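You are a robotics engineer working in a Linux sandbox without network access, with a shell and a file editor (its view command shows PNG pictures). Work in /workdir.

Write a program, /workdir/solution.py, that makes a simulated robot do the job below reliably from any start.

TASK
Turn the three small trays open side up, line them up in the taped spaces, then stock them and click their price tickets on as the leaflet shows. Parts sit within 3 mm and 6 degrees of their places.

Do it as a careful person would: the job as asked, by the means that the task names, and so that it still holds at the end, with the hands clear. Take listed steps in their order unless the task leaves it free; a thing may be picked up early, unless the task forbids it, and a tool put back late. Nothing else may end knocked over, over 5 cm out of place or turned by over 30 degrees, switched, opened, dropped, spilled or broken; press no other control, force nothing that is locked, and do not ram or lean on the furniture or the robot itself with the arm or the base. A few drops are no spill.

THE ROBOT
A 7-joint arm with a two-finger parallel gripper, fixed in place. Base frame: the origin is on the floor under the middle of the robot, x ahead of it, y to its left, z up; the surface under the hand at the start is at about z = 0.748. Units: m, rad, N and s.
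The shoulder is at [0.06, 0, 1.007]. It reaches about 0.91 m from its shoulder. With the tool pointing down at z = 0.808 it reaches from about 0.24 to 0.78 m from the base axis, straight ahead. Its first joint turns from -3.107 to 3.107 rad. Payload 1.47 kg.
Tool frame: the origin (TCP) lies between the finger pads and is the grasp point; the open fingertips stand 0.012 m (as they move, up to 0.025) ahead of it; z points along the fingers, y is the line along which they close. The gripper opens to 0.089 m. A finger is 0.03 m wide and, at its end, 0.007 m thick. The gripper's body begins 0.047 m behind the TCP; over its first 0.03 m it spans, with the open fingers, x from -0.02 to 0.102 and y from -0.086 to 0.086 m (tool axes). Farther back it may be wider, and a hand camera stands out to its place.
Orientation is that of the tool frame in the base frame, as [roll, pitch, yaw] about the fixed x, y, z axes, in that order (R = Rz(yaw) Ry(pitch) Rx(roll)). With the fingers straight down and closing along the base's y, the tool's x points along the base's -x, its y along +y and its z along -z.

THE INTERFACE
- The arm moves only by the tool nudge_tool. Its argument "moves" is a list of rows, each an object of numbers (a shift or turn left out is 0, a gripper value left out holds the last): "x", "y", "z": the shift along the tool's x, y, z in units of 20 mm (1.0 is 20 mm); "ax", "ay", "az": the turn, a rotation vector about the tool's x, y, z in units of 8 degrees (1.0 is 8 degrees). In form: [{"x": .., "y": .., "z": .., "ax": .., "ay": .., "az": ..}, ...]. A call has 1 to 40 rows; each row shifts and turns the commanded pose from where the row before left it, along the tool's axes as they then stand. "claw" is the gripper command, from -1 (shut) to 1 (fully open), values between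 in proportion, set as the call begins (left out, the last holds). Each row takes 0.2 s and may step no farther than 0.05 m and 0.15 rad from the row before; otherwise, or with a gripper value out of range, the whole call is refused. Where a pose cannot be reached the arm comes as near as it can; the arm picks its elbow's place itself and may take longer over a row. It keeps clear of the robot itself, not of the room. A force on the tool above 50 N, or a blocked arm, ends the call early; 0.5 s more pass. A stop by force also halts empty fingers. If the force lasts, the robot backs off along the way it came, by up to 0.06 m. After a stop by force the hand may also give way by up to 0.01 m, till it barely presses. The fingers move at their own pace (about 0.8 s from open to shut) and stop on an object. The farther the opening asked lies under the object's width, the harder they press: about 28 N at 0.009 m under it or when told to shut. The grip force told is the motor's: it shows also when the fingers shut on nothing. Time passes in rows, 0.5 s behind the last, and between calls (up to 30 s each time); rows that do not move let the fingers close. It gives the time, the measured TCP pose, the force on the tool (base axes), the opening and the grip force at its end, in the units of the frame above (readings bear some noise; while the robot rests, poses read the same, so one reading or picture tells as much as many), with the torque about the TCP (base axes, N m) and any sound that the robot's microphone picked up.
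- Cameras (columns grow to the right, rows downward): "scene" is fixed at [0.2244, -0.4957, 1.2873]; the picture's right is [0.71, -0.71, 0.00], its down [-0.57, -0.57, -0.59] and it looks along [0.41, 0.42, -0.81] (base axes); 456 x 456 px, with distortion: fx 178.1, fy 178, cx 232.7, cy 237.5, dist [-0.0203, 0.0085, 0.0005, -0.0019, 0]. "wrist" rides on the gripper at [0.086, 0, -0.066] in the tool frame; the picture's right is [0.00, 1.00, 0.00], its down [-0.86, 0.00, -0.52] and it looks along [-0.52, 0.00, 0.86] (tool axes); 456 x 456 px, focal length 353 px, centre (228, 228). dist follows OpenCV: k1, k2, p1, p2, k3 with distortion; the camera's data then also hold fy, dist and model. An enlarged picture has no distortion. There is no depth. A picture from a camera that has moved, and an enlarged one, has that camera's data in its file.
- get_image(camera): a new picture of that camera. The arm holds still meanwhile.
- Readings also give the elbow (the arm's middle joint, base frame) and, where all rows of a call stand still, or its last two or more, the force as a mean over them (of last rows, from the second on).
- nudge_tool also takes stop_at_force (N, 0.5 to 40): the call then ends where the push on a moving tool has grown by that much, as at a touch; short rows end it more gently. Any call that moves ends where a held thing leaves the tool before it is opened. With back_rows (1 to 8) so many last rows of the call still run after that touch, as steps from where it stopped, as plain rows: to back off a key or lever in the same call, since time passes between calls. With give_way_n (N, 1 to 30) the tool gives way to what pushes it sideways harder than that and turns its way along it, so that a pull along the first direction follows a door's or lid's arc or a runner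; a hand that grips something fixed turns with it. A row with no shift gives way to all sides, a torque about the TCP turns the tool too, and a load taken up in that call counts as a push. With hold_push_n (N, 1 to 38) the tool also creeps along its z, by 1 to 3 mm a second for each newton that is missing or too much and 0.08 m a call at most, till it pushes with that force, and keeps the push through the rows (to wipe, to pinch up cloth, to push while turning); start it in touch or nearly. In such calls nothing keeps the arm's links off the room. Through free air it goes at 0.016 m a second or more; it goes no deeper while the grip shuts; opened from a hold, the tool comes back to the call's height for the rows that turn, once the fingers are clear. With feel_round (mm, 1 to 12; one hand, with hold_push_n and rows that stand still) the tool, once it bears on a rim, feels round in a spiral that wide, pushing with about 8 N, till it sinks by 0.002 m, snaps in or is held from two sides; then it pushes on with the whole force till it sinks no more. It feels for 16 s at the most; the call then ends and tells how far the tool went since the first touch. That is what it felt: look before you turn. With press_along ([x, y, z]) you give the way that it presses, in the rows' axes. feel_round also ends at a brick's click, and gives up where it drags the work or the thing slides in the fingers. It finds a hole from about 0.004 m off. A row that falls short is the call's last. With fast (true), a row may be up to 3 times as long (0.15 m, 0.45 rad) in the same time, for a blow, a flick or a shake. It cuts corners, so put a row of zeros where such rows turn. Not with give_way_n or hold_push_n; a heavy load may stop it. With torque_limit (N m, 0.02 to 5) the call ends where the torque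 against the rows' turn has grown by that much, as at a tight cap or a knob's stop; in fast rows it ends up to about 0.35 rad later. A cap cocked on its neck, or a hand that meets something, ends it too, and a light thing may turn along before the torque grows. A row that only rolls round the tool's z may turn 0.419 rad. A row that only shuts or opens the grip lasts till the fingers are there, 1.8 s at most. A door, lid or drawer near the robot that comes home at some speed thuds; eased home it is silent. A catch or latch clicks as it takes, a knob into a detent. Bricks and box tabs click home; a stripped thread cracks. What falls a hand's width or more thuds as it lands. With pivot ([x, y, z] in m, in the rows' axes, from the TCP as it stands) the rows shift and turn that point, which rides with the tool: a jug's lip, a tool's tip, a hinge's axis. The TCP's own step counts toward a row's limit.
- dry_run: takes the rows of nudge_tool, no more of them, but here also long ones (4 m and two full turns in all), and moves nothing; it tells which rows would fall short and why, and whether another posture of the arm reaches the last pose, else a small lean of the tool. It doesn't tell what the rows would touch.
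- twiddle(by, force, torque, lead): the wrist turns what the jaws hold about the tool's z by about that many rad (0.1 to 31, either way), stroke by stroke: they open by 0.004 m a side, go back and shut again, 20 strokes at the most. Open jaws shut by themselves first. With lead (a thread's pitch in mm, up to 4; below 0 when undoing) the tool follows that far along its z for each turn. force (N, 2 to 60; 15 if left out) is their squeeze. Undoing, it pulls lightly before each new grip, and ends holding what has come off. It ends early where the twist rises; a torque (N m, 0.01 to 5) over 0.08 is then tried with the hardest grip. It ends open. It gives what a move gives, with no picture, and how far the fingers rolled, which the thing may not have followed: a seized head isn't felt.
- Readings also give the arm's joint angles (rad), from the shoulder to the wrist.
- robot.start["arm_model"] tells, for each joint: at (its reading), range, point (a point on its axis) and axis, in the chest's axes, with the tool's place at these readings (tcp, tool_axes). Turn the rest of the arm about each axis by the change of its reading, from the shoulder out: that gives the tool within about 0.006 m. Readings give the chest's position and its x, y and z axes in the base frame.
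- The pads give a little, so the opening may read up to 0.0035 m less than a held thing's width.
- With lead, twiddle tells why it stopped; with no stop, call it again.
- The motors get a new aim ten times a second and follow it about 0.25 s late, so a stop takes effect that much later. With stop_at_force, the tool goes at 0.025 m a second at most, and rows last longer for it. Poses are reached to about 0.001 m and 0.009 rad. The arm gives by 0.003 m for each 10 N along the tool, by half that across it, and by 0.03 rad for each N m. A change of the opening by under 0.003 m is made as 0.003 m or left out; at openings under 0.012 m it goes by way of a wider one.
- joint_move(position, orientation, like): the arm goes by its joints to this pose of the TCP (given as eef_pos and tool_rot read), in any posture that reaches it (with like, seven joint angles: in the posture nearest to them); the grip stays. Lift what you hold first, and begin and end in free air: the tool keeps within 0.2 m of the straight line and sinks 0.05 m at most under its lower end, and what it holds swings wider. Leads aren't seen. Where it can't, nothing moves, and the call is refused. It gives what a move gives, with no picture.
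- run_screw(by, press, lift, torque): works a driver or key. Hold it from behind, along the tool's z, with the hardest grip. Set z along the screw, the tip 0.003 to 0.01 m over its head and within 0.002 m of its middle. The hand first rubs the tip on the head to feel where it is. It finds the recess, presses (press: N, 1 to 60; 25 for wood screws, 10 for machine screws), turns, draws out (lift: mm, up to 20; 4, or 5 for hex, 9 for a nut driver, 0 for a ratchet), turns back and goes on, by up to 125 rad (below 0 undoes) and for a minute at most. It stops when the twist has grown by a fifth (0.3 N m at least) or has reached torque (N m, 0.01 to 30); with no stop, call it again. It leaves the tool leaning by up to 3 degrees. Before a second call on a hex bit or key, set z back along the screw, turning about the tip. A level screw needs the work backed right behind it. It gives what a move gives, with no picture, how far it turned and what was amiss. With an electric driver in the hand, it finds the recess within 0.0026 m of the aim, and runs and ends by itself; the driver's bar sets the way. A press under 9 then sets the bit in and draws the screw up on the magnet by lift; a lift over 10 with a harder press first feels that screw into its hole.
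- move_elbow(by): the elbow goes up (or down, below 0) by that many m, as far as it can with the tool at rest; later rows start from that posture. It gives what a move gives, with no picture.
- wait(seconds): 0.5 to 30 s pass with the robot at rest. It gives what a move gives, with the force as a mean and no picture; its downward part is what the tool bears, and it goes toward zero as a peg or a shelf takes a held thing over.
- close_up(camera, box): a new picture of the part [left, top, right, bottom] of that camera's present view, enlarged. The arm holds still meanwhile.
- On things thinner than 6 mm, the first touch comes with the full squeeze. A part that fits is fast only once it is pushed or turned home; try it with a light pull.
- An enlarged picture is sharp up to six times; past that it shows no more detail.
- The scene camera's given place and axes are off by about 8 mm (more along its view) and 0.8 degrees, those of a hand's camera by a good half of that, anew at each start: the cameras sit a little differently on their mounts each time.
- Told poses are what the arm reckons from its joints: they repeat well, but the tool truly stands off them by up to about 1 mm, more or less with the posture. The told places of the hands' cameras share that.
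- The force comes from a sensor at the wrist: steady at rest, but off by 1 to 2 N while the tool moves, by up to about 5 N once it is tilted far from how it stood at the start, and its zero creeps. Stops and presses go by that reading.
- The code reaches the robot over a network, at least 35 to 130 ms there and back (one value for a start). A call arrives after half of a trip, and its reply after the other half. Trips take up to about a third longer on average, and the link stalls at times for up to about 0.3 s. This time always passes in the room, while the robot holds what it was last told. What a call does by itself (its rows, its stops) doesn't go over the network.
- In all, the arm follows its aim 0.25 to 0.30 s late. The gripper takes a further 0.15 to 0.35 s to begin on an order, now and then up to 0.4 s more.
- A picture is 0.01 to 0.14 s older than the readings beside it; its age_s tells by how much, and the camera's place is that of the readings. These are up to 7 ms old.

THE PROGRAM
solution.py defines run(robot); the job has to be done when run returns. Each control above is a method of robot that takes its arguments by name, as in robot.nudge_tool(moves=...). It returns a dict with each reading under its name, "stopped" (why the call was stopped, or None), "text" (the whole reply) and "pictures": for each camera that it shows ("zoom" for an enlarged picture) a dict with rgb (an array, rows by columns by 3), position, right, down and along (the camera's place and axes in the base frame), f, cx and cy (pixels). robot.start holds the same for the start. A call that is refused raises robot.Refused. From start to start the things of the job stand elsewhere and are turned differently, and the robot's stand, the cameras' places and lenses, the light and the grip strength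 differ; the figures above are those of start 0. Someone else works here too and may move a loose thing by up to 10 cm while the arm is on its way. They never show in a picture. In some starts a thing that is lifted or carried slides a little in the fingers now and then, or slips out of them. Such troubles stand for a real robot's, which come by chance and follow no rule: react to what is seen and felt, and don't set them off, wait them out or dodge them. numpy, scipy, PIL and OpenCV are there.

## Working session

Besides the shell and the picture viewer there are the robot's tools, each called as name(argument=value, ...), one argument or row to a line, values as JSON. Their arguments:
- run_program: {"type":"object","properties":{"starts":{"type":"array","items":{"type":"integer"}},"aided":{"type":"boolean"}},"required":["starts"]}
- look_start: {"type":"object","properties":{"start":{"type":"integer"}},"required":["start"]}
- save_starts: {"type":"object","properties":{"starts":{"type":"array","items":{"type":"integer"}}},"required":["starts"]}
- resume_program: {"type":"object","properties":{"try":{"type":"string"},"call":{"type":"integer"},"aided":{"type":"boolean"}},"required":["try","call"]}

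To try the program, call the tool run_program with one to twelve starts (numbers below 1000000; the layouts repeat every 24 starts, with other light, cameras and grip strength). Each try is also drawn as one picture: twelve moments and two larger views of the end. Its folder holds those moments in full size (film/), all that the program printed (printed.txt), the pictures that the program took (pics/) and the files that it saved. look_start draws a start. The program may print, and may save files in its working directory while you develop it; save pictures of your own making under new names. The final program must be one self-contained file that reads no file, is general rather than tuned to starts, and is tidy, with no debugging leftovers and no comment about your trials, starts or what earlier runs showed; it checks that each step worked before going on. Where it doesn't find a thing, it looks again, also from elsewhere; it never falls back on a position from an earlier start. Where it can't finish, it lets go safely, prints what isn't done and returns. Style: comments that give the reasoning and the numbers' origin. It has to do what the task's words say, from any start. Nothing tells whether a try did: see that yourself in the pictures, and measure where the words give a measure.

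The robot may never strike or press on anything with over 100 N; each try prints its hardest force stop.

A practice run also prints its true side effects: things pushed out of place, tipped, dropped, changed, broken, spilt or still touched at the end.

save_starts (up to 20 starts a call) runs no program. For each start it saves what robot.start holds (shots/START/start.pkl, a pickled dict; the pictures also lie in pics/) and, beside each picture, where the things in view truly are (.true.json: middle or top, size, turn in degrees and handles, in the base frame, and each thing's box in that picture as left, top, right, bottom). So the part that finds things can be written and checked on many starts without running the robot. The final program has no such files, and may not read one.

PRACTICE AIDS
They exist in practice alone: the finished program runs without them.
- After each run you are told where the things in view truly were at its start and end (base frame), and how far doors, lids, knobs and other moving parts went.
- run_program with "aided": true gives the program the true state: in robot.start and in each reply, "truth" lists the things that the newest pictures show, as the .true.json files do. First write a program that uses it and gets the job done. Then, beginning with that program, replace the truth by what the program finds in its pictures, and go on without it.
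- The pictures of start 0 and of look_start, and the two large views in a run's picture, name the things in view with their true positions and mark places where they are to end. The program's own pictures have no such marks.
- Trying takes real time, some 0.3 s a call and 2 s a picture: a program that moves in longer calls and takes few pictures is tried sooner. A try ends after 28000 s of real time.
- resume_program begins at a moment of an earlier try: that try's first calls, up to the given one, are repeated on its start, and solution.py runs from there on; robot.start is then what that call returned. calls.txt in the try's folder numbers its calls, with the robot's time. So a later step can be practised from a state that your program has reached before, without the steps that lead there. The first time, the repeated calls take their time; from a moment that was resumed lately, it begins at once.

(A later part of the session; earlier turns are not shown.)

```bash
cd /workdir; cat src/b_vision.py; cat dev/lib.py
```

```text
# ------------------------------------------------------------------------------------ seeing

def sample(image, uv):
    """The image's values at pixel places (a pixel's middle is at +0.5); NaN outside."""
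    uv = (uv - 0.5).astype(np.float32)
    return cv2.remap(image, uv[..., 0], uv[..., 1], cv2.INTER_LINEAR, borderValue=(np.nan,) * 3)


def ramp(value, low, high):
    return np.clip((value - low) / (high - low), 0, 1)


class View:
    """A picture of the hand camera. `mount` (shift and turn in the camera's axes) corrects the
    camera's told place, `gain` its colour cast; `screens` are boxes that hide what is behind."""

    def __init__(self, picture, screens=(), gain=1.0, mount=np.zeros(6)):
        self.rgb = (picture["rgb"] * np.asarray(gain)).astype(np.float32)
        axes = np.column_stack([picture[k] for k in ("right", "down", "along")])
        self.told = pose(picture["position"], Rotation.from_matrix(axes).as_matrix())
        self.focal, self.centre = picture["f"], np.array([picture["cx"], picture["cy"]])
        self.screens = list(screens)
        self.remount(mount)

    def remount(self, mount):
        self.frame = self.told @ pose(mount[:3], turn(mount[3:]))
        self.eye = self.frame[:3, 3]

    def project(self, points):
        d = (points - self.eye) @ self.frame[:3, :3]
        return self.centre + self.focal * d[..., :2] / np.maximum(d[..., 2:], 0.005)

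    def on_level(self, uv, z):
        way = self.frame[:3, :3] @ np.r_[(uv - self.centre) / self.focal, 1]
        return self.eye + way * (z - self.eye[2]) / way[2]

    def pixel(self, point):
        """A pixel's size at that point."""
        return (point - self.eye) @ self.frame[:3, 2] / self.focal

    def draw(self, parts, mask=None, origin=0):
        """The outline of convex parts (each an array of points), filled."""
        mask = np.zeros(self.rgb.shape[:2], np.uint8) if mask is None else mask
        for points in parts:
            uv = np.clip(self.project(points) - 0.5 - origin, -2000, 2000)
            cv2.fillConvexPoly(mask, cv2.convexHull(np.int32(np.round(uv * 8))), 1, shift=3)
        return mask

    @cached_property
    def clear(self):
        """1 where no screen hides the view; 4 px are added for the blur."""
        hidden = self.draw([box.corners() for box in self.screens])
        return 1 - cv2.dilate(hidden, np.ones((9, 9), np.uint8)).astype(np.float32)

    @cached_property
    def masks(self):
        """How surely each pixel belongs to a kind of surface, from 0 to 1. The measures are
        ratios, so shade doesn't matter. The bench reads up to 0.14 as yellow and the plate up
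        to 0.17 as blue; the parts read 0.5 or more, and about 0.3 under a lamp's sheen."""
        soft = cv2.GaussianBlur(self.rgb, (0, 0), 0.8)
        (r, g, b), bright = soft.transpose(2, 0, 1), soft.max(2) + 15
        green = ramp((g - np.maximum(r, b)) / bright, 0.06, 0.22)
        yellow = ramp((g - b - np.abs(r - 1.08 * g)) / bright, 0.18, 0.34) * (1 - green)
        blue = ramp((b - g) / bright, 0.19, 0.31) * (b > r)
        pale = ramp(soft.min(2) / bright, 0.72, 0.82)
        return {"green": green, "yellow": yellow, "blue": blue, "pale": pale,
                "bench": ramp((r - b) / bright, 0.04, 0.20)}

    def across(self, image, points, along, outward, reach):
        """Profiles of an image across edges, in steps of a quarter pixel, `reach` pixels to both
        sides. Gives the profiles, their pixel places and the edges' normals in the picture."""
        uv = self.project(points)
        normal = unit(self.project(points + 1e-3 * along) - uv)[:, ::-1] * (1, -1)
        side = ((self.project(points + 1e-3 * outward) - uv) * normal).sum(1)
        normal *= np.where(side < 0, -1, 1)[:, None]
        steps = np.arange(-round(4 * reach), round(4 * reach) + 1) / 4
        places = uv[:, None] + steps[:, None] * normal[:, None]
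        values = sample(image, places)
        values[~(sample(self.clear, places) > 0.5)] = np.nan
        return values, places, normal


def slope(values, blur=4):
    """The change for each pixel along profiles."""
    return 4 * gaussian_filter1d(values, blur, axis=1, order=1, mode="nearest", truncate=2.5)


@dataclass
class Thing:
    """A carton, ticket or tray. Its frame lies on the surface that it rests on. x is the long
    way of a carton; a standing ticket's faces look along x, a lying one's card points along x."""
    kind: str
    colour: str
    state: str
    frame: np.ndarray
    quality: float = 0.0

    @property
    def place(self):
        return self.frame[:3, 3]

    def body(self):
        """The frame of the ticket's foot, with z up the card."""
        if self.state == "up":
            return self.frame
        rest = FOOT_WIDTH / 2 * np.cos(LYING) + FOOT_HEIGHT * np.sin(LYING)
        return self.frame @ pose((-TICKET_HEIGHT / 2, 0, rest), turn(Y * (np.pi / 2 + LYING)))

    def size(self):
        """A carton's extent along its frame's axes."""
        order = {"up": [0, 1, 2], "side": [0, 2, 1], "end": [2, 1, 0]}[self.state]
        return np.array(CARTON[self.colour])[order]

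    def boxes(self):
        if self.kind == "ticket":
            half = TICKET_LENGTH / 2
            foot = Box.span((-FOOT_WIDTH / 2, -half, 0), (FOOT_WIDTH / 2, half, FOOT_HEIGHT))
            card = Box.span((-CARD / 2, -half, FOOT_HEIGHT), (CARD / 2, half, TICKET_HEIGHT))
            return [foot.moved(self.body()), card.moved(self.body())]
        size = self.size() if self.kind == "carton" else np.r_[2 * np.array(TRAY_RIM[:2]), TRAY_HEIGHT]
        return [Box(self.frame @ pose(Z * size[2] / 2), size / 2)]

    def parts(self):
        """Convex parts, each as points."""
        if self.kind != "tray":
            return [box.corners() for box in self.boxes()]
        rings = [(*TRAY_RIM, TRAY_HEIGHT - HANDLE - down) for down in (0.001, 0.003)]
        for angle in np.linspace(0, np.pi / 2, 4):
            rings.append((*(np.array(TRAY_BASE) - TRAY_FILLET * (1 - np.cos(angle))),
                          TRAY_FILLET * (1 - np.sin(angle))))
        angles = np.repeat(np.arange(4), 8) * np.pi / 2 + np.tile(np.linspace(0, np.pi / 2, 8), 4)
        corner = np.repeat([(1, 1), (-1, 1), (-1, -1), (1, -1)], 8, axis=0)
        points = np.vstack([np.c_[corner * (a - r, b - r) + r * np.c_[np.cos(angles), np.sin(angles)],
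                                  np.full(32, z)] for a, b, r, z in rings])
        if self.state == "down":
            points[:, 2] = TRAY_HEIGHT - points[:, 2]
        return [apply(self.frame, points)]

    def outline(self, view):
        """Points on the outline as that view sees it, with their edges' and outward directions."""
        parts, found = self.parts(), []
        for points in parts:
            uv = view.project(points)
            ring = cv2.convexHull(uv.astype(np.float32), returnPoints=False).ravel()
            for i, j in zip(ring, np.roll(ring, -1)):
                count = int(np.linalg.norm(uv[j] - uv[i]) / 3 + 0.6)
                for t in (np.arange(count) + 0.5) / max(count, 1):
                    at = points[i] + t * (points[j] - points[i])
                    found.append((at, unit(points[j] - points[i]), unit(at - points.mean(0))))
        at, along, outward = np.array(found).reshape(-1, 3, 3).transpose(1, 0, 2)
        if len(parts) > 1:      # drop what lies against the other part
            ray = unit(at - view.eye)
            normal = np.cross(ray, along)
            beside = at + 0.0003 * unit(normal) * np.sign((normal * outward).sum(1))[:, None]
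            keep = ~np.any([box.hides(view.eye, beside + 0.5 * (beside - view.eye))
                            for box in self.boxes()], axis=0)
            at, along, outward = at[keep], along[keep], outward[keep]
        return at, along, outward


def edges_of(thing, view, reach):
    """Looks for the thing's outline within `reach` of where it is expected. From afar the edge of
    its colour counts; from near, the steepest step in the picture, which blur doesn't shift."""
    at, along, outward = thing.outline(view)
    span = max(reach / view.pixel(thing.place), 1.5)
    if thing.kind == "tray":
        values, places, normal = view.across(view.rgb.min(2), at, along, outward, span + 3)
        strength = -slope(values) / 6
    elif reach > 0.002:
        values, places, normal = view.across(view.masks[thing.colour], at, along, outward, span + 3)
        strength = -slope(values) / 0.07
        strength[:, :-8] *= 1 - values[:, 8:]
    else:
        values, places, normal = view.across(view.rgb, at, along, outward, span + 3)
        strength = np.linalg.norm(slope(values), axis=2) / 5
    strength, places = strength[:, 12:-12], places[:, 12:-12]
    visible = np.isfinite(strength).all(1)
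    strength = np.nan_to_num(strength)
    best = (strength * (1 - 0.3 * np.linspace(-1, 1, strength.shape[1]) ** 2)).argmax(1)
    rows = np.arange(len(at))
    peak = np.clip(best, 1, strength.shape[1] - 2)
    found = visible & (strength[rows, best] > 1) & (peak == best)
    return at[found], places[rows, best][found], normal[found], visible.sum(), len(at)


def refine(thing, views, reaches=(0.008, 0.005, 0.003, 0.0015, 0.001), free=(0, 1, 5)):
    """Fits a thing's frame to its outline. `free` picks from shifts (0-2) and turns (3-5) in its
    own axes. Its quality becomes the share of the visible outline that lies on an edge."""
    for reach in reaches:
        seen = [(view, *edges_of(thing, view, reach)) for view in views]
        if sum(len(s[1]) for s in seen) < 12:
            return replace(thing, quality=0.0)
        back = inverse(thing.frame)

        def moved(x):
            step = np.zeros(6)
            step[list(free)] = x
            return thing.frame @ pose(step[:3], turn(step[3:] / 0.04))

        def misses(x):      # in pixels; a weak pull holds what the edges leave free
            T = moved(x) @ back
            return np.concatenate([((view.project(apply(T, at)) - uv) * normal).sum(1)
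                                   for view, at, uv, normal, _, _ in seen] + [x / 0.01])

        scale = max(0.4, reach / views[0].pixel(thing.place) / 4)
        fit = least_squares(misses, np.zeros(len(free)), loss="cauchy", f_scale=scale, x_scale=1e-3)
        thing = replace(thing, frame=moved(fit.x))
    close = max(1.0, 0.0007 / views[0].pixel(thing.place))
    visible = max(sum(s[4] for s in seen), 0.5 * max(s[5] for s in seen))
    return replace(thing, quality=float((np.abs(fit.fun[:-len(free)]) < close).sum() / visible))


def match(thing, view, evidence, clear, reach):
    """Tries the thing at every yaw, within `reach` of its place. The score is the evidence inside
    its outline less that in a 5 mm band around it. Gives the best (score, thing) of each half turn."""
    shrink = max(1, int(0.0016 / view.pixel(thing.place)))
    band = max(2, round(0.005 / view.pixel(thing.place) / shrink))
    middle = view.project(thing.place + 0.01 * Z)
    radius = 0.16 if thing.kind == "tray" else 0.075
    half, slack = (int(r / view.pixel(thing.place + 0.05 * Z) / shrink) + 1 for r in (radius, reach))
    origin = np.round(middle - (half + slack) * shrink)
    size = 2 * (half + slack)

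    def window(image):
        cut = cv2.warpAffine(image, np.c_[np.eye(2), -origin], (size * shrink,) * 2)
        return cv2.resize(cut, (size, size), interpolation=cv2.INTER_AREA)

    seen, have = window(clear), window(evidence * clear)
    best = {}
    for degrees in range(0, 360 if thing.state == "lying" else 180, 6):
        trial = replace(thing, frame=flat(*thing.place, degrees * DEG))
        inside = view.draw(trial.parts(), np.zeros((2 * half * shrink,) * 2, np.uint8),
                           origin + slack * shrink)[shrink // 2::shrink, shrink // 2::shrink]
        around = cv2.dilate(inside, cv2.getStructuringElement(cv2.MORPH_ELLIPSE, (2 * band + 1,) * 2))
        means = []
        for part in (inside, around - inside):
            kernel = np.float32(part / max(part.sum(), 1))
            share = cv2.matchTemplate(seen, kernel, cv2.TM_CCORR)
            means.append((cv2.matchTemplate(have, kernel, cv2.TM_CCORR), share))
        # What is out of sight counts a little against: 0.6 inside and 0.2 in the band.
        score = means[0][0] + 0.6 * (1 - means[0][1]) - means[1][0] - 0.2 * (1 - means[1][1])
        _, top, _, at = cv2.minMaxLoc(score)
        uv = middle + (np.array(at) - slack) * shrink
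        place = view.on_level(uv, thing.place[2] + 0.01) - 0.01 * Z
        best[degrees] = (top, replace(thing, frame=flat(*place, degrees * DEG)))
    first = max(best, key=lambda d: best[d][0])
    return [best[d] for d in (first, (first + 180) % 360) if d in best]


import glob,pickle
for f in sorted(glob.glob('/workdir/src/*.py')): exec(compile(open(f).read(),f,'exec'))
np.set_printoptions(precision=2,suppress=True,linewidth=200)
CAL=pickle.load(open('/workdir/data/cal.pkl','rb'))
def loadv(s,t='t'):
    log,st=pickle.load(open(f'/workdir/data/{t}{s}.pkl','rb')); x,g=CAL[s]; V=[]
    for p in log:
        v=View(p,(),g,x[:6]); T=pose(p['p'],p['R']); v.screens=[b.moved(T) for b in finger_boxes(OPEN)]; V.append(v)
    return V,x
def overlay(v,things,k=2):
    im=cv2.resize(np.clip(v.rgb*(0.5+0.5*v.clear[...,None]),0,255).astype('u1'),None,fx=k,fy=k,interpolation=cv2.INTER_CUBIC)
    for t in things:
        for u in v.project(t.outline(v)[0])*k: cv2.circle(im,(int(u[0]),int(u[1])),1,(255,0,0),-1)
        u=v.project(t.place)*k; cv2.putText(im,f'{t.kind[0]}{t.state[0]}{t.quality:.2f}',(int(u[0])-25,int(u[1])),0,.5,(255,0,255),2)
        if t.state=='lying': cv2.line(im,tuple(map(int,u)),tuple(map(int,v.project(t.place+0.03*t.frame[:3,0])*k)),(0,0,0),2)
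    return im
def show(ims,cols,f='/workdir/tmp/a.png'):
    ims=list(ims)
    while len(ims)%cols: ims.append(ims[0]*0)
    cv2.imwrite(f,np.vstack([np.hstack(ims[i:i+cols]) for i in range(0,len(ims),cols)])[...,::-1])
```

```bash
cd /workdir; cat dev/p1.py; cat dev/p4.py; cat dev/base.py dev/kin.py dev/e3.py
```

```text
import sys,pickle; sys.path.insert(0,'dev')
from base import *
from scipy.ndimage import map_coordinates, gaussian_filter1d
PZ=0.755
class View:
    def __init__(s,pic,gain=1):
        s.rgb=pic['rgb'].astype('f4')*np.float32(gain); s.p0=np.array(pic['position'],float); s.C0=np.c_[pic['right'],pic['down'],pic['along']]
        u,_,vt=np.linalg.svd(s.C0); s.C0=u@vt
        s.f=pic['f']; s.c=np.array([pic['cx'],pic['cy']]); s.mount(np.zeros(6))
    def mount(s,m): s.p=s.p0+s.C0@m[:3]; s.C=s.C0@rot(m[3:])
    def project(s,P):
        d=(np.asarray(P)-s.p)@s.C; return s.c+s.f*d[...,:2]/np.maximum(d[...,2:],1e-3)
def sample(img,uv,fill=np.nan):
    uv=(uv-.5).astype('f4'); return cv2.remap(img,uv[...,0],uv[...,1],cv2.INTER_LINEAR,borderValue=(fill,)*3)
def tape(a=0.086,b=0.114,pitch=0.238,step=0.008):
    P=[];N=[];Db=[]
    for k in (-1,0,1):
        for sg in (-1,1):
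            for y in np.arange(-0.104,0.105,step): P.append([sg*a,k*pitch+y,0]); N.append([0,1,0]); Db.append(0)
    for y,d in ((pitch+b,0),(pitch/2,1)):
        for sg in (-1,1):
            for x in np.arange(-0.076,0.077,step/2): P.append([x,sg*y,0]); N.append([1,0,0]); Db.append(d)
    return np.array(P),np.array(N,float),np.array(Db,bool)
def find_plate(views):
    res=0.004; X,Y=np.meshgrid(np.arange(0.1,0.75,res),np.arange(-0.9,0.9,res),indexing='ij'); G=np.stack([X,Y,np.full_like(X,PZ)],-1)
    T=[];Yl=[]
    for v in views:
        im=sample(cv2.GaussianBlur(v.rgb,(0,0),1),v.project(G)); R,Gr,B=im.transpose(2,0,1); m=im.max(2)
        t=np.clip((R-B)/(m+10)/0.12-1,-1,1); t[m<40]=np.nan; T.append(t)
        y=np.clip((Gr-B-0.5*np.abs(R-Gr))/(m+10)/0.2-0.5,0,1); y[m<40]=np.nan; Yl.append(y)
    def mean(A): A=np.array(A); return (np.nansum(A,0)/np.maximum(1,np.isfinite(A).sum(0))).astype('f4')
    T=mean(T); Yl=mean(Yl); Yl=Yl-cv2.blur(Yl,(7,7))
    x,y=np.meshgrid(np.arange(-60,61)*res,np.arange(-130,131)*res,indexing='ij'); best=(-1e9,)
    for yaw in np.arange(-12,12.1,1)*D:
        u=np.cos(yaw)*x+np.sin(yaw)*y; w=-np.sin(yaw)*x+np.cos(yaw)*y
        d=np.maximum(np.abs(u+0.014)-0.13,np.abs(w)-0.44); K=(np.sign(d)*(np.abs(d)<0.02)).astype('f4')
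        w2=np.abs(w-np.clip(np.round(w/0.238),-1,1)*0.238); K2=(np.abs(np.maximum(np.abs(u)-0.086,w2-0.114))<0.003).astype('f4')
        S=cv2.filter2D(T,-1,K/np.abs(K).sum(),borderType=0)+2*cv2.filter2D(Yl,-1,K2/K2.sum(),borderType=0)
        i=np.unravel_index(S.argmax(),S.shape)
        if S[i]>best[0]: best=(S[i],X[i],Y[i],yaw)
    return best
def calibrate(views,pl,free):
    x=np.r_[np.zeros(6),pl,PZ,0.086,0.114,0.238,1.0]
    sig=np.r_[[0.004]*3,[0.01]*3,1,1,1,free]
    x0=x.copy()
    for v in views: v.yel=(np.minimum(v.rgb[...,0],v.rgb[...,1])-v.rgb[...,2]); v.f0=v.f
    def model(x):
        P,N,_=tape(*x[10:13]); R=rz(x[8]); return P@R.T+[x[6],x[7],x[9]],N@R.T
    def setx(x):
        for v in views: v.mount(x[:6]); v.f=v.f0*x[13]
    for rng in [0.015,0.008,0.004,0.003,0.003]:
        setx(x); P,N=model(x); obs=[]
        for v in views:
            A=np.cross(N,[0,0,1]); s=np.arange(-rng-0.01,rng+0.01,0.00025); Db=tape()[2]
            Q=P[:,None]+s[None,:,None]*A[:,None]; uv=v.project(Q); pr=sample(v.yel,uv)
            e=gaussian_filter1d(np.nan_to_num(pr,nan=0),3,axis=1,order=1)
            F=np.array([np.roll(e,10,1),-np.roll(e,-10,1)]); F=np.concatenate([np.where(Db[:,None],np.roll(F,k,2),F) for k in (-20,20)])[...,40:-40]
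            sc=F.sum(0); b=sc.argmax(1); i=np.arange(len(P)); fl=F[:,i,b].min(0)
            ok=np.isfinite(pr).all(1)&(fl>1.2)&(b>0)&(b<sc.shape[1]-1)
            m=uv[:,40:-40][i,b]; t=v.project(P+N*0.001)-v.project(P); n=np.c_[t[:,1],-t[:,0]]; n/=np.linalg.norm(n,axis=1)[:,None]+1e-9
            obs.append((v,ok,m[ok],n[ok]))
        def f(x):
            setx(x); P,N=model(x)
            return np.r_[np.concatenate([((v.project(P[ok])-m)*n).sum(1) for v,ok,m,n in obs]),(x-x0)/sig*0.3]
        s=least_squares(f,x,loss='soft_l1' if rng>0.005 else 'cauchy',f_scale=0.4 if rng<0.005 else 1,x_scale=0.01); x=s.x
    setx(x); k=0; per=[]
    for o in obs: n=o[1].sum(); per.append(np.median(abs(s.fun[k:k+n])) if n else 0); k+=n
    return x,per,[o[1].sum() for o in obs]
if __name__=='__main__':
  np.set_printoptions(precision=2,suppress=True,linewidth=200); out={}
  for s in range(20):
    log,st=pickle.load(open(f'data/s{s}.pkl','rb'))
    px=np.concatenate([p['rgb'].reshape(-1,3) for p in log[1:4]]).astype(float); w=(px.min(1)>140)&(px.max(1)<240)&(np.ptp(px,axis=1)<45); g=np.median(px[w],0); g=g[1]/g
    V=[View(p,g) for p in log]; b=find_plate(V[1:4])
    x,per,n=calibrate(V,b[1:],eval(sys.argv[1])); out[s]=(x,g)
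    print(s,round(float(b[0]),2),x[:3]*1e3,x[3:6]/D,x[6:8]*1e3,round(x[8]/D,2),x[9:]*1e3,np.array(per),min(n))
  pickle.dump(out,open('data/cal.pkl','wb'))
exec(open('dev/lib.py').read())
import sys,time
def things_in(view,level):
    out=[]
    for colour in SPACES:
        px=view.pixel(view.on_level(view.centre,level))
        k=lambda d: cv2.getStructuringElement(cv2.MORPH_ELLIPSE,(int(d/px)//2*2+1,)*2)
        ev=view.masks[colour]
        m=(ev>0.5).astype('u1'); filled=m.copy()
        cs,h=cv2.findContours(m,cv2.RETR_CCOMP,cv2.CHAIN_APPROX_SIMPLE)
        for c,hh in zip(cs,h[0] if h is not None else []):
            if hh[3]>=0 and cv2.contourArea(c)*px*px<0.0025: cv2.drawContours(filled,[c],0,1,-1)
        filled=filled&((view.masks['bench']<0.9)|(m>0)).astype('u1')
        ev=np.maximum(ev,filled-m)
        left=cv2.morphologyEx(filled*(view.clear>0),cv2.MORPH_OPEN,k(0.012)); clear=view.clear.copy()
        for it in range(8):
            n,l,st,c=cv2.connectedComponentsWithStats(left)
            if n<2: break
            i=1+st[1:,4].argmax()
            if st[i,4]*px*px<0.0009: break
            p=view.on_level(c[i]+.5,level+0.02); p[2]=level; reach=max(0.02,max(st[i,2:4])*px/2-0.02)
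            tr=[]
            for kind,state in (('carton','up'),('ticket','lying'),('ticket','up')):
                tr+=match(Thing(kind,colour,state,pose(p)),view,ev*cv2.dilate((l==i).astype('u1'),k(0.02)),clear,reach)
            top=max(t[0] for t in tr); c=[(sc,refine(t,[view])) for sc,t in tr if sc>top-0.15]
            sc,t=max(c,key=lambda a:a[0]+a[1].quality)
            if sc>0.45: out.append(t)
            d=view.draw(t.parts()); gone=cv2.dilate(d,k(0.008))
            if sc<=0.45 or not (gone&(l==i)).any(): gone=(l==i).astype('u1')
            left=cv2.morphologyEx(left*(1-gone),cv2.MORPH_OPEN,k(0.012)); ev=ev*(1-d)
    return out
if __name__=='__main__':
    ims=[]
    for s,i in eval(sys.argv[1]):
        V,x=loadv(s); t0=time.time(); T=things_in(V[i],0.743); print(s,i,len(T),time.time()-t0); ims.append(overlay(V[i],T)[150:700])
    show(ims,2)
import numpy as np, cv2, pickle
VERB=True
from scipy.spatial.transform import Rotation as Rot
def rot(v): return Rot.from_rotvec(v).as_matrix()
def rx(a): return rot([a,0,0])
def ry(a): return rot([0,a,0])
def rz(a): return rot([0,0,a])
D=np.pi/180
DOWN=np.diag([-1.,1,-1])
CAM=np.array([0.086,0,-0.066]); CAMT=np.arctan2(0.5172,0.856)
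class Arm:
    def __init__(s,robot):
        s.r=robot; s.take(robot.start); s.cp,s.cR=s.p,s.R
    def take(s,r):
        s.last=r
        s.p=np.array(r['eef_pos'],float); s.R=Rot.from_euler('xyz',r['tool_rot']).as_matrix()
        return r
    def rows(s,way,step=0.04,turn=0.13):
        p,R=s.cp,s.cR; out=[]
        for p1,R1 in way:
            p1=np.array(p1,float); w=Rot.from_matrix(R.T@R1).as_rotvec()
            n=max(1,int(np.ceil(max(np.linalg.norm(p1-p)/step,np.linalg.norm(w)/turn))))
            d=(p1-p)/n
            for i in range(n):
                t=R.T@d/0.02; a=w/n/(8*D)
                out.append(dict(x=float(t[0]),y=float(t[1]),z=float(t[2]),ax=float(a[0]),ay=float(a[1]),az=float(a[2])))
                R=R@rot(w/n)
            p=p1
        return out
    def go(s,p,R=None,step=0.04,turn=0.13,**k):
        R=s.cR if R is None else R
        return s.path([(p,R)],step,turn,**k)
    def path(s,way,step=0.04,turn=0.13,**k):
        rows=s.rows(way,step,turn)
        while rows:
            r=s.take(s.r.nudge_tool(moves=rows[:40],**k)); rows=rows[40:]
            if r['stopped']: print('STOP',r['stopped'][:70]); break
        p,R=way[-1]; s.cp,s.cR=np.array(p,float),R
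        if r['stopped'] or 'hold_push_n' in k or np.linalg.norm(s.p-s.cp)>0.004: s.cp=s.p
        if VERB: print('go',np.round(p,4),'err',np.round((s.p-p)*1000,1),np.round(Rot.from_matrix(s.R@R.T).as_rotvec()/D,2),'F',r['wrist_force'],'M',r['moment'],'gap',r['finger_gap'],r.get('sound',''))
        return r
    def claw(s,gap):
        return s.take(s.r.nudge_tool(moves=[{}],claw=float(np.clip(gap/0.089*2-1,-1,1))))
    def pic(s,cam='wrist'):
        return s.r.get_image(camera=cam)['pictures'][cam]
    def zoom(s,box,cam='wrist'):
        return s.r.close_up(camera=cam,box=[int(round(b)) for b in box])['pictures']['zoom']
def campose(c,yaw=0,tilt=0):
    """tool pose with camera at c, looking down, tilted forward by tilt"""
    R=rz(yaw)@ry(CAMT-tilt)@DOWN
    return np.array(c)-R@CAM,R
def project(pic,P):
    d=np.asarray(P,float)-pic['position']; z=d@pic['along']
    return np.stack([pic['cx']+pic['f']*(d@pic['right'])/z,pic['cy']+pic['f']*(d@pic['down'])/z],-1)
def ray(pic,uv):
    uv=np.asarray(uv,float)
    return np.asarray(pic['along'])+((uv[...,:1]-pic['cx'])*np.asarray(pic['right'])+(uv[...,1:]-pic['cy'])*np.asarray(pic['down']))/pic['f']
def onz(pic,uv,z):
    d=ray(pic,uv); return pic['position']+d*((z-pic['position'][2])/d[...,2:])
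def lookat(c,t,xhint):
    """tool pose: camera at c looking at t, tool x (camera side) near xhint"""
    al=np.array(t,float)-c; al/=np.linalg.norm(al)
    up=np.array(xhint,float); up-=al*(up@al); up/=np.linalg.norm(up)
    z=np.cos(CAMT)*al+np.sin(CAMT)*up; x=np.cos(CAMT)*up-np.sin(CAMT)*al
    R=np.c_[x,np.cross(z,x),z]
    return np.array(c)-R@CAM,R
def jmove(a,k,p,R,q0):
    q=k.ik(np.array(p),R,q0)
    r=a.take(a.r.joint_move(position=list(map(float,p)),orientation=list(map(float,Rot.from_matrix(R).as_euler('xyz'))),like=list(map(float,q))))
    a.cp,a.cR=np.array(p,float),R
    if VERB: print('jm',r['time_s'],r['stopped'],np.round((a.p-p)*1000,1),r['joint angles'])
    return r
def zoomat(a,pic,P,half):
    u,v=project(pic,P); u=np.clip(u,half,456-half); v=np.clip(v,half,456-half)
    return a.zoom([u-half,v-half,u+half,v+half])
def tipz(gap): return 0.012+np.sqrt(0.055**2-(0.035465-(0.0887-gap)/2)**2)-0.04204
def down(yaw): return rz(yaw)@np.diag([1.,-1,-1])
def side(az,pitch,cam):
    z=np.array([np.cos(az)*np.cos(pitch),np.sin(az)*np.cos(pitch),-np.sin(pitch)])
    x=cam*np.array([-np.sin(az),np.cos(az),0]); return np.c_[x,np.cross(z,x),z]
def szoom(a,P,half=45):
    p=a.r.start['pictures']['scene'] if 'scene' in a.r.start.get('pictures',{}) else SCENE0
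    u,v=project(p,P); return a.zoom([u-half,v-half,u+half,v+half],'scene')
SCENE0={k:np.array(v) for k,v in {"position": [0.2244, -0.4957, 1.2873], "right": [0.7075, -0.7067, 0.0], "down": [-0.5722, -0.5729, -0.5867], "along": [0.4146, 0.4151, -0.8098], "f": 178.1, "cx": 232.7, "cy": 237.5}.items()}

CAL0=np.array([2.2639,-1.7457,1.8864,-4.6807,-14.9319,-6.6381])/1000
def fix(p,x=CAL0):
    q=dict(p); C=np.c_[p['right'],p['down'],p['along']]
    q['position']=p['position']+C@x[:3]; C=C@rot(x[3:6]); q['right'],q['down'],q['along']=C.T
    return q
from scipy.ndimage import map_coordinates, gaussian_filter1d
from scipy.spatial import ConvexHull
from scipy.optimize import least_squares
def rrect(a,b,r,z,n=8):
    t=np.linspace(0,np.pi/2,n); P=[]
    for k,(sx,sy) in enumerate([(1,1),(-1,1),(-1,-1),(1,-1)]):
        P.append(np.c_[sx*(a-r)+r*np.cos(t+k*np.pi/2),sy*(b-r)+r*np.sin(t+k*np.pi/2),np.full(n,z)])
    return np.vstack(P)
def tmodel(up):
    a1,b1,r1,z1,a0,b0,r0,z0,f=0.0821,0.1124,0.0378,0.015,0.0717,0.1014,0.0275,0.0603,0.0117
    P=[rrect(a1,b1,r1,z1+0.001),rrect(a1,b1,r1,z1+0.003)]
    for t in np.linspace(0,np.pi/2,4):
        k=f*(1-np.cos(t)); P.append(rrect(a0-k,b0-k,r0-k,z0-f+f*np.sin(t)))
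    P=np.vstack(P)
    if up: P[:,2]=z0-P[:,2]
    return P
def world(P,pose): return P@rz(pose[2]).T+[pose[0],pose[1],0.755]
def samples(pic,W):
    uv=project(pic,W); h=ConvexHull(uv).vertices; out=[]
    for i,j in zip(h,np.roll(h,-1)):
        l=np.linalg.norm(uv[j]-uv[i]); n=int(l/4+0.6)
        for t in (np.arange(n)+.5)/max(n,1):
            e=(uv[j]-uv[i])/l; out.append((i,j,t,e[1],-e[0]))
    o=np.array(out); return o[:,0].astype(int),o[:,1].astype(int),o[:,2],o[:,3:]
def fittray(pics,v,up=False):
    loc=tmodel(up); v=np.array(v,float)
    for rng in [25,18,12,8,5,4,3,3]:
        obs=[]
        for pic in pics:
            g=pic['rgb'].min(2).astype(float); W=world(loc,v)
            i,j,t,n=samples(pic,W); uv=project(pic,W); u=uv[i]*(1-t[:,None])+uv[j]*t[:,None]
            s=np.arange(-rng,rng+.1,.25); Q=u[:,None]+s[None,:,None]*n[:,None]-0.5
            pr=gaussian_filter1d(map_coordinates(g,[Q[...,1],Q[...,0]],order=1,mode='nearest'),2,axis=1,order=1)*-4
            b=pr.argmax(1); ok=(pr.max(1)>15)&(u>3).all(1)&(u<453).all(1)
            obs.append((pic,i[ok],j[ok],t[ok],n[ok],(u+n*s[b][:,None])[ok]))
        def f(v):
            o=[]
            for pic,i,j,t,n,m in obs:
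                uv=project(pic,world(loc,v)); o.append(((uv[i]*(1-t[:,None])+uv[j]*t[:,None]-m)*n).sum(1))
            return np.concatenate(o)
        s=least_squares(f,v,loss='cauchy',f_scale=rng/4,x_scale=0.01); v=s.x
    print('tray',v[:2],v[2]/D,np.median(abs(s.fun))); return v
class Kin:
    def __init__(s,start):
        m=start['arm_model']; c=np.array(start['chest position'])
        s.at=np.array(m['at']); s.lo,s.hi=np.array(m['range']).T
        s.pt=np.array(m['point'])+c; s.ax=np.array(m['axis']); s.ax/=np.linalg.norm(s.ax,axis=1)[:,None]
        s.tcp=np.array(m['tcp'])+c; s.Rt=np.array(m['tool_axes']).T
        s.K=[np.cross(np.eye(3),a) for a in s.ax]
    def fk(s,q):
        q=np.atleast_2d(q); n=len(q)
        R=np.tile(np.eye(3),(n,1,1)); t=np.zeros((n,3)); P=np.empty((n,7,3));A=np.empty((n,7,3))
        for i in range(7):
            P[:,i]=R@s.pt[i]+t; A[:,i]=R@s.ax[i]
            d=(q[:,i]-s.at[i])[:,None,None]; K=s.K[i]
            R=R@(np.eye(3)+np.sin(d)*K+(1-np.cos(d))*(K@K)); t=P[:,i]-R@s.pt[i]
        return R@s.tcp+t,R@s.Rt,P,A
    def solve(s,p,R,q,it=40,margin=0.05):
        q=np.atleast_2d(q).astype(float)
        for i in range(it+1):
            pp,RR,P,A=s.fk(q)
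            e=np.c_[p-pp,0.3*Rot.from_matrix(R@RR.transpose(0,2,1)).as_rotvec()]
            ok=np.linalg.norm(e,axis=1)<3e-4
            if ok.all() or i==it: break
            J=np.concatenate([np.cross(A,pp[:,None]-P),0.3*A],2)
            dq=(J@np.linalg.solve(J.transpose(0,2,1)@J+3e-4*np.eye(6),e[...,None]))[...,0]
            q=np.clip(q+dq*np.minimum(1,0.5/(np.abs(dq).max(1,keepdims=True)+1e-9)),s.lo+margin,s.hi-margin)
        return q,ok
    def all(s,p,R,n=200):
        g=np.random.default_rng(0); a=np.arctan2(p[1],p[0]-0.06)
        q=np.c_[a+g.uniform(-1.3,1.3,n),g.uniform(-1,1.2,n),g.uniform(-1.5,1.5,n),g.uniform(.6,2.6,n),g.uniform(-2.8,2.8,n),g.uniform(-1.3,2.8,n),g.uniform(-2.8,2.8,n)]
        q,ok=s.solve(p,R,q); return q[ok]
    def ik(s,p,R,q0=None):
        q=s.all(p,R)
        if not len(q): return None
        P=s.fk(q)[2]
        m=np.minimum(q-s.lo,s.hi-q)
        c=-3*P[:,3,2]+(np.maximum(0,0.5-m)**2).sum(1)*5+0.05*np.abs(q[:,4])+0.1*np.abs(q[:,2])
        if q0 is not None: c=c+0.05*np.abs(q-q0).sum(1)
        return q[np.argmin(c)]
VERB=False
def look(t,az,lean,dist):
    """camera side az; lean>0: camera stands back from the target, away from az"""
    u=np.array([np.cos(az),np.sin(az),0]); c=np.array(t)+dist*(np.cos(lean)*np.array([0,0,1.])-np.sin(lean)*u)
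    return lookat(c,t,u)
def run(robot):
    a=Arm(robot); k=Kin(robot.start)
    xc,y0=PL[tuple(np.round(robot.start['eef_pos'],3).tolist())]
    log=[dict(robot.start['pictures']['wrist'],p=a.p,R=a.R)]
    def shot():
        log.append(dict(a.pic(),p=a.p,R=a.R,q=a.last['joint angles']))
    for y,az in ((0.25,12),(0,-8),(-0.25,-12)):
        jmove(a,k,*look([0.53,y,0.755],az*D,0,0.53),None); shot()
    for dy,az,lean in ((-0.119,-110,10),(-0.119,-20,-31),(0.119,20,-31),(0.119,110,10),(0,35,-10)):
        jmove(a,k,*look([xc+0.02,y0+dy,0.755],az*D,lean*D,0.30),None); shot()
    for dy in (0.44,0.22,0,-0.22,-0.44):
        jmove(a,k,*look([xc+0.21,y0+dy,0.755],np.arctan2(y0+dy,0.6)*0.3+0.1,8*D,0.42),None); shot()
    pickle.dump((log,{k:v for k,v in robot.start.items()}),open('log.pkl','wb'))
```

```bash
cd /workdir; ls runs; cat dev/e1.py dev/e2.py dev/t3.py dev/mont.py dev/mos.py; ls runs/010_start0; ls start0/pics shots/0 shots/0/*
```

```text
001_start0
003_start0
004_start0
005_start0
006_start0
007_start0
008_start0
009_start0
010_start0
011_start0
012_start0
014_start0
015_start1
015_start10
015_start2
015_start3
015_start4
015_start5
015_start6
015_start7
015_start8
015_start9
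016_start11
016_start12
016_start13
016_start14
016_start15
016_start16
016_start17
016_start18
016_start19
017_start18
017_start8
018_start8
019_start0
019_start1
019_start2
019_start3
019_start4
019_start5
019_start6
019_start7
019_start9
020_start10
020_start11
020_start12
020_start13
020_start14
020_start15
020_start16
020_start17
020_start19
def run(robot):
    a=Arm(robot); k=Kin(robot.start)
    np.set_printoptions(precision=4,suppress=True,linewidth=150)
    Z=np.array([0,0,1.]); n=np.array([1.,0,0]); G=0.0887
    def hand(rim,pitch,gap,depth=0.022):
        R=side(np.pi,pitch*D,1); up=R[:,1]*np.sign(R[2,1])
        return rim+up*gap/2-R[:,2]*(tipz(gap)-depth),R
    rim=a.p-hand(np.zeros(3),30,G)[0]; print(rim)
    c=np.array([0.37,-0.105,0.82])
    for gap in (0.062,0.036):
        a.go(*hand(rim,30,gap),claw=gap/0.089*2-1,step=0.005)
    a.pic()
    r=a.claw(0); print(r['text']); szoom(a,c,45); a.pic()
    for i in range(4):
        a.go(a.cp+Z*0.008,step=0.004); a.pic()
    szoom(a,c,45)
    rim=a.cp-hand(np.zeros(3),30,0.004)[0]
    if a.last['finger_gap']<0.0005: return
    goal=np.array([0.399-0.080,-0.1055,0.755+0.047])
    a.path([hand(rim+Z*0.01,50,0.004),hand(goal+Z*0.10,102,0.004)],step=0.015,turn=0.09); szoom(a,c,55); a.pic()
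    a.go(*hand(goal+Z*0.008,102,0.004),step=0.015); szoom(a,c,55)
    r=a.go(*hand(goal-Z*0.004,102,0.004),step=0.002,stop_at_force=3); print(r['text']); szoom(a,c,55)
    a.claw(0.016); a.go(a.cp-a.cR[:,2]*0.06); szoom(a,c,55)
    a.go(a.cp+Z*0.05,claw=1)
    jmove(a,k,*campose([0.40,-0.105,1.10],np.pi),None); fittray([fix(a.pic())],[0.399,-0.105,0],True)
VERB=False
def run(robot):
    a=Arm(robot); k=Kin(robot.start)
    np.set_printoptions(precision=4,suppress=True,linewidth=150)
    log=[dict(robot.start['pictures']['wrist'],p=a.p,R=a.R)]
    def shot():
        log.append(dict(a.pic(),p=a.p,R=a.R,q=a.last['joint angles']))
    jmove(a,k,*campose([0.54,0,1.28],np.pi),None); shot()
    a.go(*campose([0.54,0.28,1.28],np.pi)); shot()
    a.go(*campose([0.54,-0.36,1.28],np.pi)); shot()
    for c,t,x in [([0.42,-0.2,1.06],[0.40,-0.2,0.755],[0,-1,0]),([0.42,0.0,1.06],[0.36,0,0.755],[1,0,0]),([0.42,0.2,1.06],[0.40,0.2,0.755],[0,1,0])]:
        jmove(a,k,*lookat(np.array(c),t,x),None); shot()
    pickle.dump((log,{k:v for k,v in robot.start.items()}),open('log.pkl','wb'))
exec(open('dev/base.py').read()); exec(open('dev/kin.py').read())
np.set_printoptions(precision=2,suppress=True,linewidth=150)
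k=Kin(pickle.load(open('shots/0/start.pkl','rb')))
def side(az,pitch,cam):
    z=np.array([np.cos(az)*np.cos(pitch),np.sin(az)*np.cos(pitch),-np.sin(pitch)])
    x=cam*np.array([-np.sin(az),np.cos(az),0]); return np.c_[x,np.cross(z,x),z]
def selfgap(q):
    p,R,P,A=k.fk(q)
    pts=np.stack([P[:,3]*.5+P[:,4]*.5,P[:,3]*.25+P[:,4]*.75,P[:,4],p-R[:,:,2]*0.247,p-R[:,:,2]*0.18,p-R[:,:,2]*0.1],1)
    d=pts-[0.06,0,0]; d[...,2]-=np.clip(d[...,2],0.7,1.007)
    return np.linalg.norm(d,axis=2).min(1)
for name,az0,xs in (('near',0,(0.29,0.35)),('far',np.pi,(0.46,0.54))):
  for pitch in (35,45):
   for x in xs:
    print(name,pitch,x)
    for y in (0,0.1,0.2,0.3,0.4):
        o=''
        for cam in (1,-1):
            R=side(az0,pitch*D,cam); up=R[:,1]*np.sign(R[2,1]); p=np.array([x,y,0.762])+up*0.0445
            q=k.all(p,R)
            if len(q):
                P=k.fk(q)[2]; m=np.minimum(q-k.lo,k.hi-q).min(1); g=selfgap(q)
                b=np.argmax(np.minimum(g,0.2)*5+np.minimum(m,0.4)+np.minimum(P[:,3,2],1.1)); o+=f' | {q[b]} gap {g[b]:.2f} elb {P[b,3,2]:.2f} wr {P[b,4,2]:.2f}'
            else: o+=' | none'
        print('  ',y,o)
import sys,glob
from PIL import Image, ImageDraw
def mont(fs,out,cols=3,size=600):
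    rows=(len(fs)+cols-1)//cols
    im=Image.new('RGB',(cols*size,rows*size))
    for i,f in enumerate(fs):
        a=Image.open(f).convert('RGB'); s=size/max(a.size); a=a.resize((int(a.size[0]*s),int(a.size[1]*s)),Image.LANCZOS)
        ImageDraw.Draw(a).text((4,4),f.split('/')[-1],fill='red')
        im.paste(a,((i%cols)*size,(i//cols)*size))
    im.save(out)
if __name__=='__main__':
    mont(sys.argv[3:],'tmp/a.png',int(sys.argv[1]),int(sys.argv[2]))
import sys,pickle; sys.path.insert(0,'dev')
from base import *
def mosaic(pics,z=0.77,res=0.0016):
    X,Y=np.meshgrid(np.arange(0.92,0.22,-res),np.arange(0.70,-0.72,-res),indexing='ij')
    P=np.stack([X,Y,np.full_like(X,z)],-1); best=np.full(X.shape,1e9); out=np.zeros(X.shape+(3,),np.uint8)
    for p in pics:
        uv=project(p,P)-.5; im=cv2.remap(p['rgb'],uv[...,0].astype('f4'),uv[...,1].astype('f4'),cv2.INTER_LINEAR)
        c=np.abs(uv[...,0]-228)+1e3*((uv<0)|(uv>455)).any(-1)+300*((uv[...,1]>300)&(np.abs(uv[...,0]-228)>130))
        m=(c<best)&(c<1e3); out[m]=im[m]; best[m]=c[m]
    out=np.ascontiguousarray(out)
    for r in (0.72,0.80): cv2.circle(out,(int(0.70/res),int((0.92-0.06)/res)),int(r/res),(255,0,0),1)
    return out
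if __name__=='__main__':
    ims=[]
    for s in map(int,sys.argv[1:]):
        log,st=pickle.load(open(f'data/s{s}.pkl','rb')); m=mosaic(log[1:4]); cv2.putText(m,str(s),(5,30),0,1,(255,0,0),2); ims.append(m)
    cv2.imwrite('tmp/a.png',np.vstack([np.hstack(ims[i:i+2]) for i in range(0,len(ims),2)])[...,::-1])
calls.txt
film
film.png
pics
printed.txt
solution.py
shots/0/start.pkl

shots/0:
pics
start.pkl

shots/0/pics:
000_scene.json
000_scene.png
000_wrist.json
000_wrist.png

start0/pics:
000_scene.json
000_scene.png
000_wrist.json
000_wrist.png
```

View /workdir/start0/pics/000_scene.png

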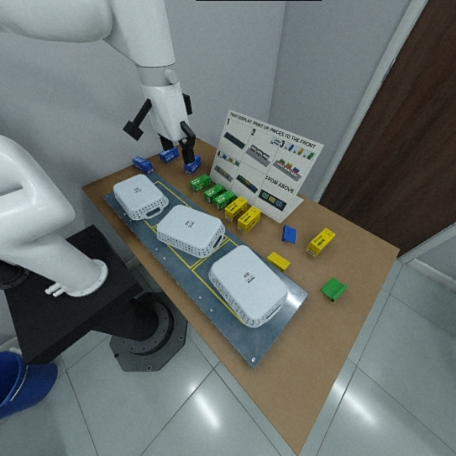

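```bash
cd /workdir; cat dev/lf.py dev/lf2.py; ls tmp; ls runs/018_start8/pics runs/003_start0/pics | head -60; python dev/mos.py 0 1 2 3 4 5 6 7
```

```text
import cv2,numpy as np
from scipy.ndimage import map_coordinates
for f,c,name in [('004',[(80,162),(324,159),(320,337),(68,342)],'b'),('005',[(215,157),(0,0),(0,0),(220,334)],'g')][:1]:
    im=cv2.imread(f'runs/007_start0/pics/{f}_zoom.png')
    s=4
    dst=np.array([(-114,-86.5),(114,-86.5),(114,86.5),(-114,86.5)])*s+[700,650]
    H=cv2.getPerspectiveTransform(np.float32(c),np.float32(dst))
    o=cv2.warpPerspective(im,H,(1800,1200),flags=cv2.INTER_CUBIC)
    cv2.imwrite('tmp/b.png',o)
import cv2,json,numpy as np
from scipy.optimize import least_squares
def cents(f):
    im=cv2.imread(f+'.png')[...,::-1].astype(float); j=json.load(open(f+'.json')); R,G,B=im.transpose(2,0,1); out=[]
    for n,m in (('b',B-np.maximum(R,G)),('y',np.minimum(R,G)-B),('g',G-np.maximum(R,B))):
        m=cv2.GaussianBlur(m,(0,0),0.7); k,l,st,c=cv2.connectedComponentsWithStats((m>np.percentile(m[m>25],70)*0.5 if (m>25).sum()>200 else m>999).astype('u1'))
        for i in range(1,k):
            x,y,w,h,a=st[i]
            if a>500 and x>0 and x+w<456 and h>w*1.2 and a>0.55*w*h:
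                u=c[i]+.5; r=np.array(j['along'])+((u[0]-j['cx'])*np.array(j['right'])+(u[1]-j['cy'])*np.array(j['down']))/j['f']; out.append((n,r/np.linalg.norm(r),a))
    return out
for fs in (['runs/007_start0/pics/004_zoom','runs/007_start0/pics/005_zoom'],['runs/018_start8/pics/036_zoom']):
    C=sum([cents(f) for f in fs],[]); m=np.mean([c[1] for c in C],0); A=np.array([c[1]/(c[1]@m) for c in C]); A-=A.mean(0); d=np.linalg.svd(A)[2]; t=A@d[0]*np.sign(d[0][1])
    o=np.argsort(t); t=t[o]; n=[C[i][0] for i in o]; keep=np.r_[True,np.diff(t)>0.003]; t=t[keep]; n=np.array(n)[keep]; print(n,t,(A@d[1])[o][keep].round(5))
    idx={'b':[-1,0,1],'y':[-1,0,1],'g':[-1,0,1]}
    if (n=='b').sum()==2: idx['b']=[0,1]
    ks=np.concatenate([idx[c] for c in 'byg']); ci=np.array(['byg'.index(c) for c in n])
    def f(x): y=(ci-1)*238+ks*x[3:][ci]; return (x[0]*t+x[1])/(1+x[2]*t)-y
    s=least_squares(f,[1000,0,0,58,58,58]); print(s.x[3:],s.fun.round(2))
a.png
a0.png
a1.png
a2.png
b.png
cal0.npy
runs/003_start0/pics:
000_scene.json
000_scene.png
000_wrist.json
000_wrist.png
001_zoom.json
001_zoom.png
002_zoom.json
002_zoom.png
003_zoom.json
003_zoom.png
004_zoom.json
004_zoom.png

runs/018_start8/pics:
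000_scene.json
000_scene.png
000_wrist.json
000_wrist.png
003_wrist.json
003_wrist.png
004_zoom.json
004_zoom.png
006_wrist.json
006_wrist.png
007_zoom.json
007_zoom.png
010_wrist.json
010_wrist.png
011_zoom.json
011_zoom.png
012_zoom.json
012_zoom.png
014_wrist.json
014_wrist.png
015_zoom.json
015_zoom.png
018_wrist.json
018_wrist.png
019_zoom.json
019_zoom.png
021_wrist.json
021_wrist.png
022_zoom.json
022_zoom.png
025_wrist.json
025_wrist.png
026_zoom.json
026_zoom.png
028_wrist.json
028_wrist.png
029_zoom.json
029_zoom.png
032_wrist.json
032_wrist.png
033_zoom.json
033_zoom.png
035_wrist.json
035_wrist.png
036_zoom.json
```

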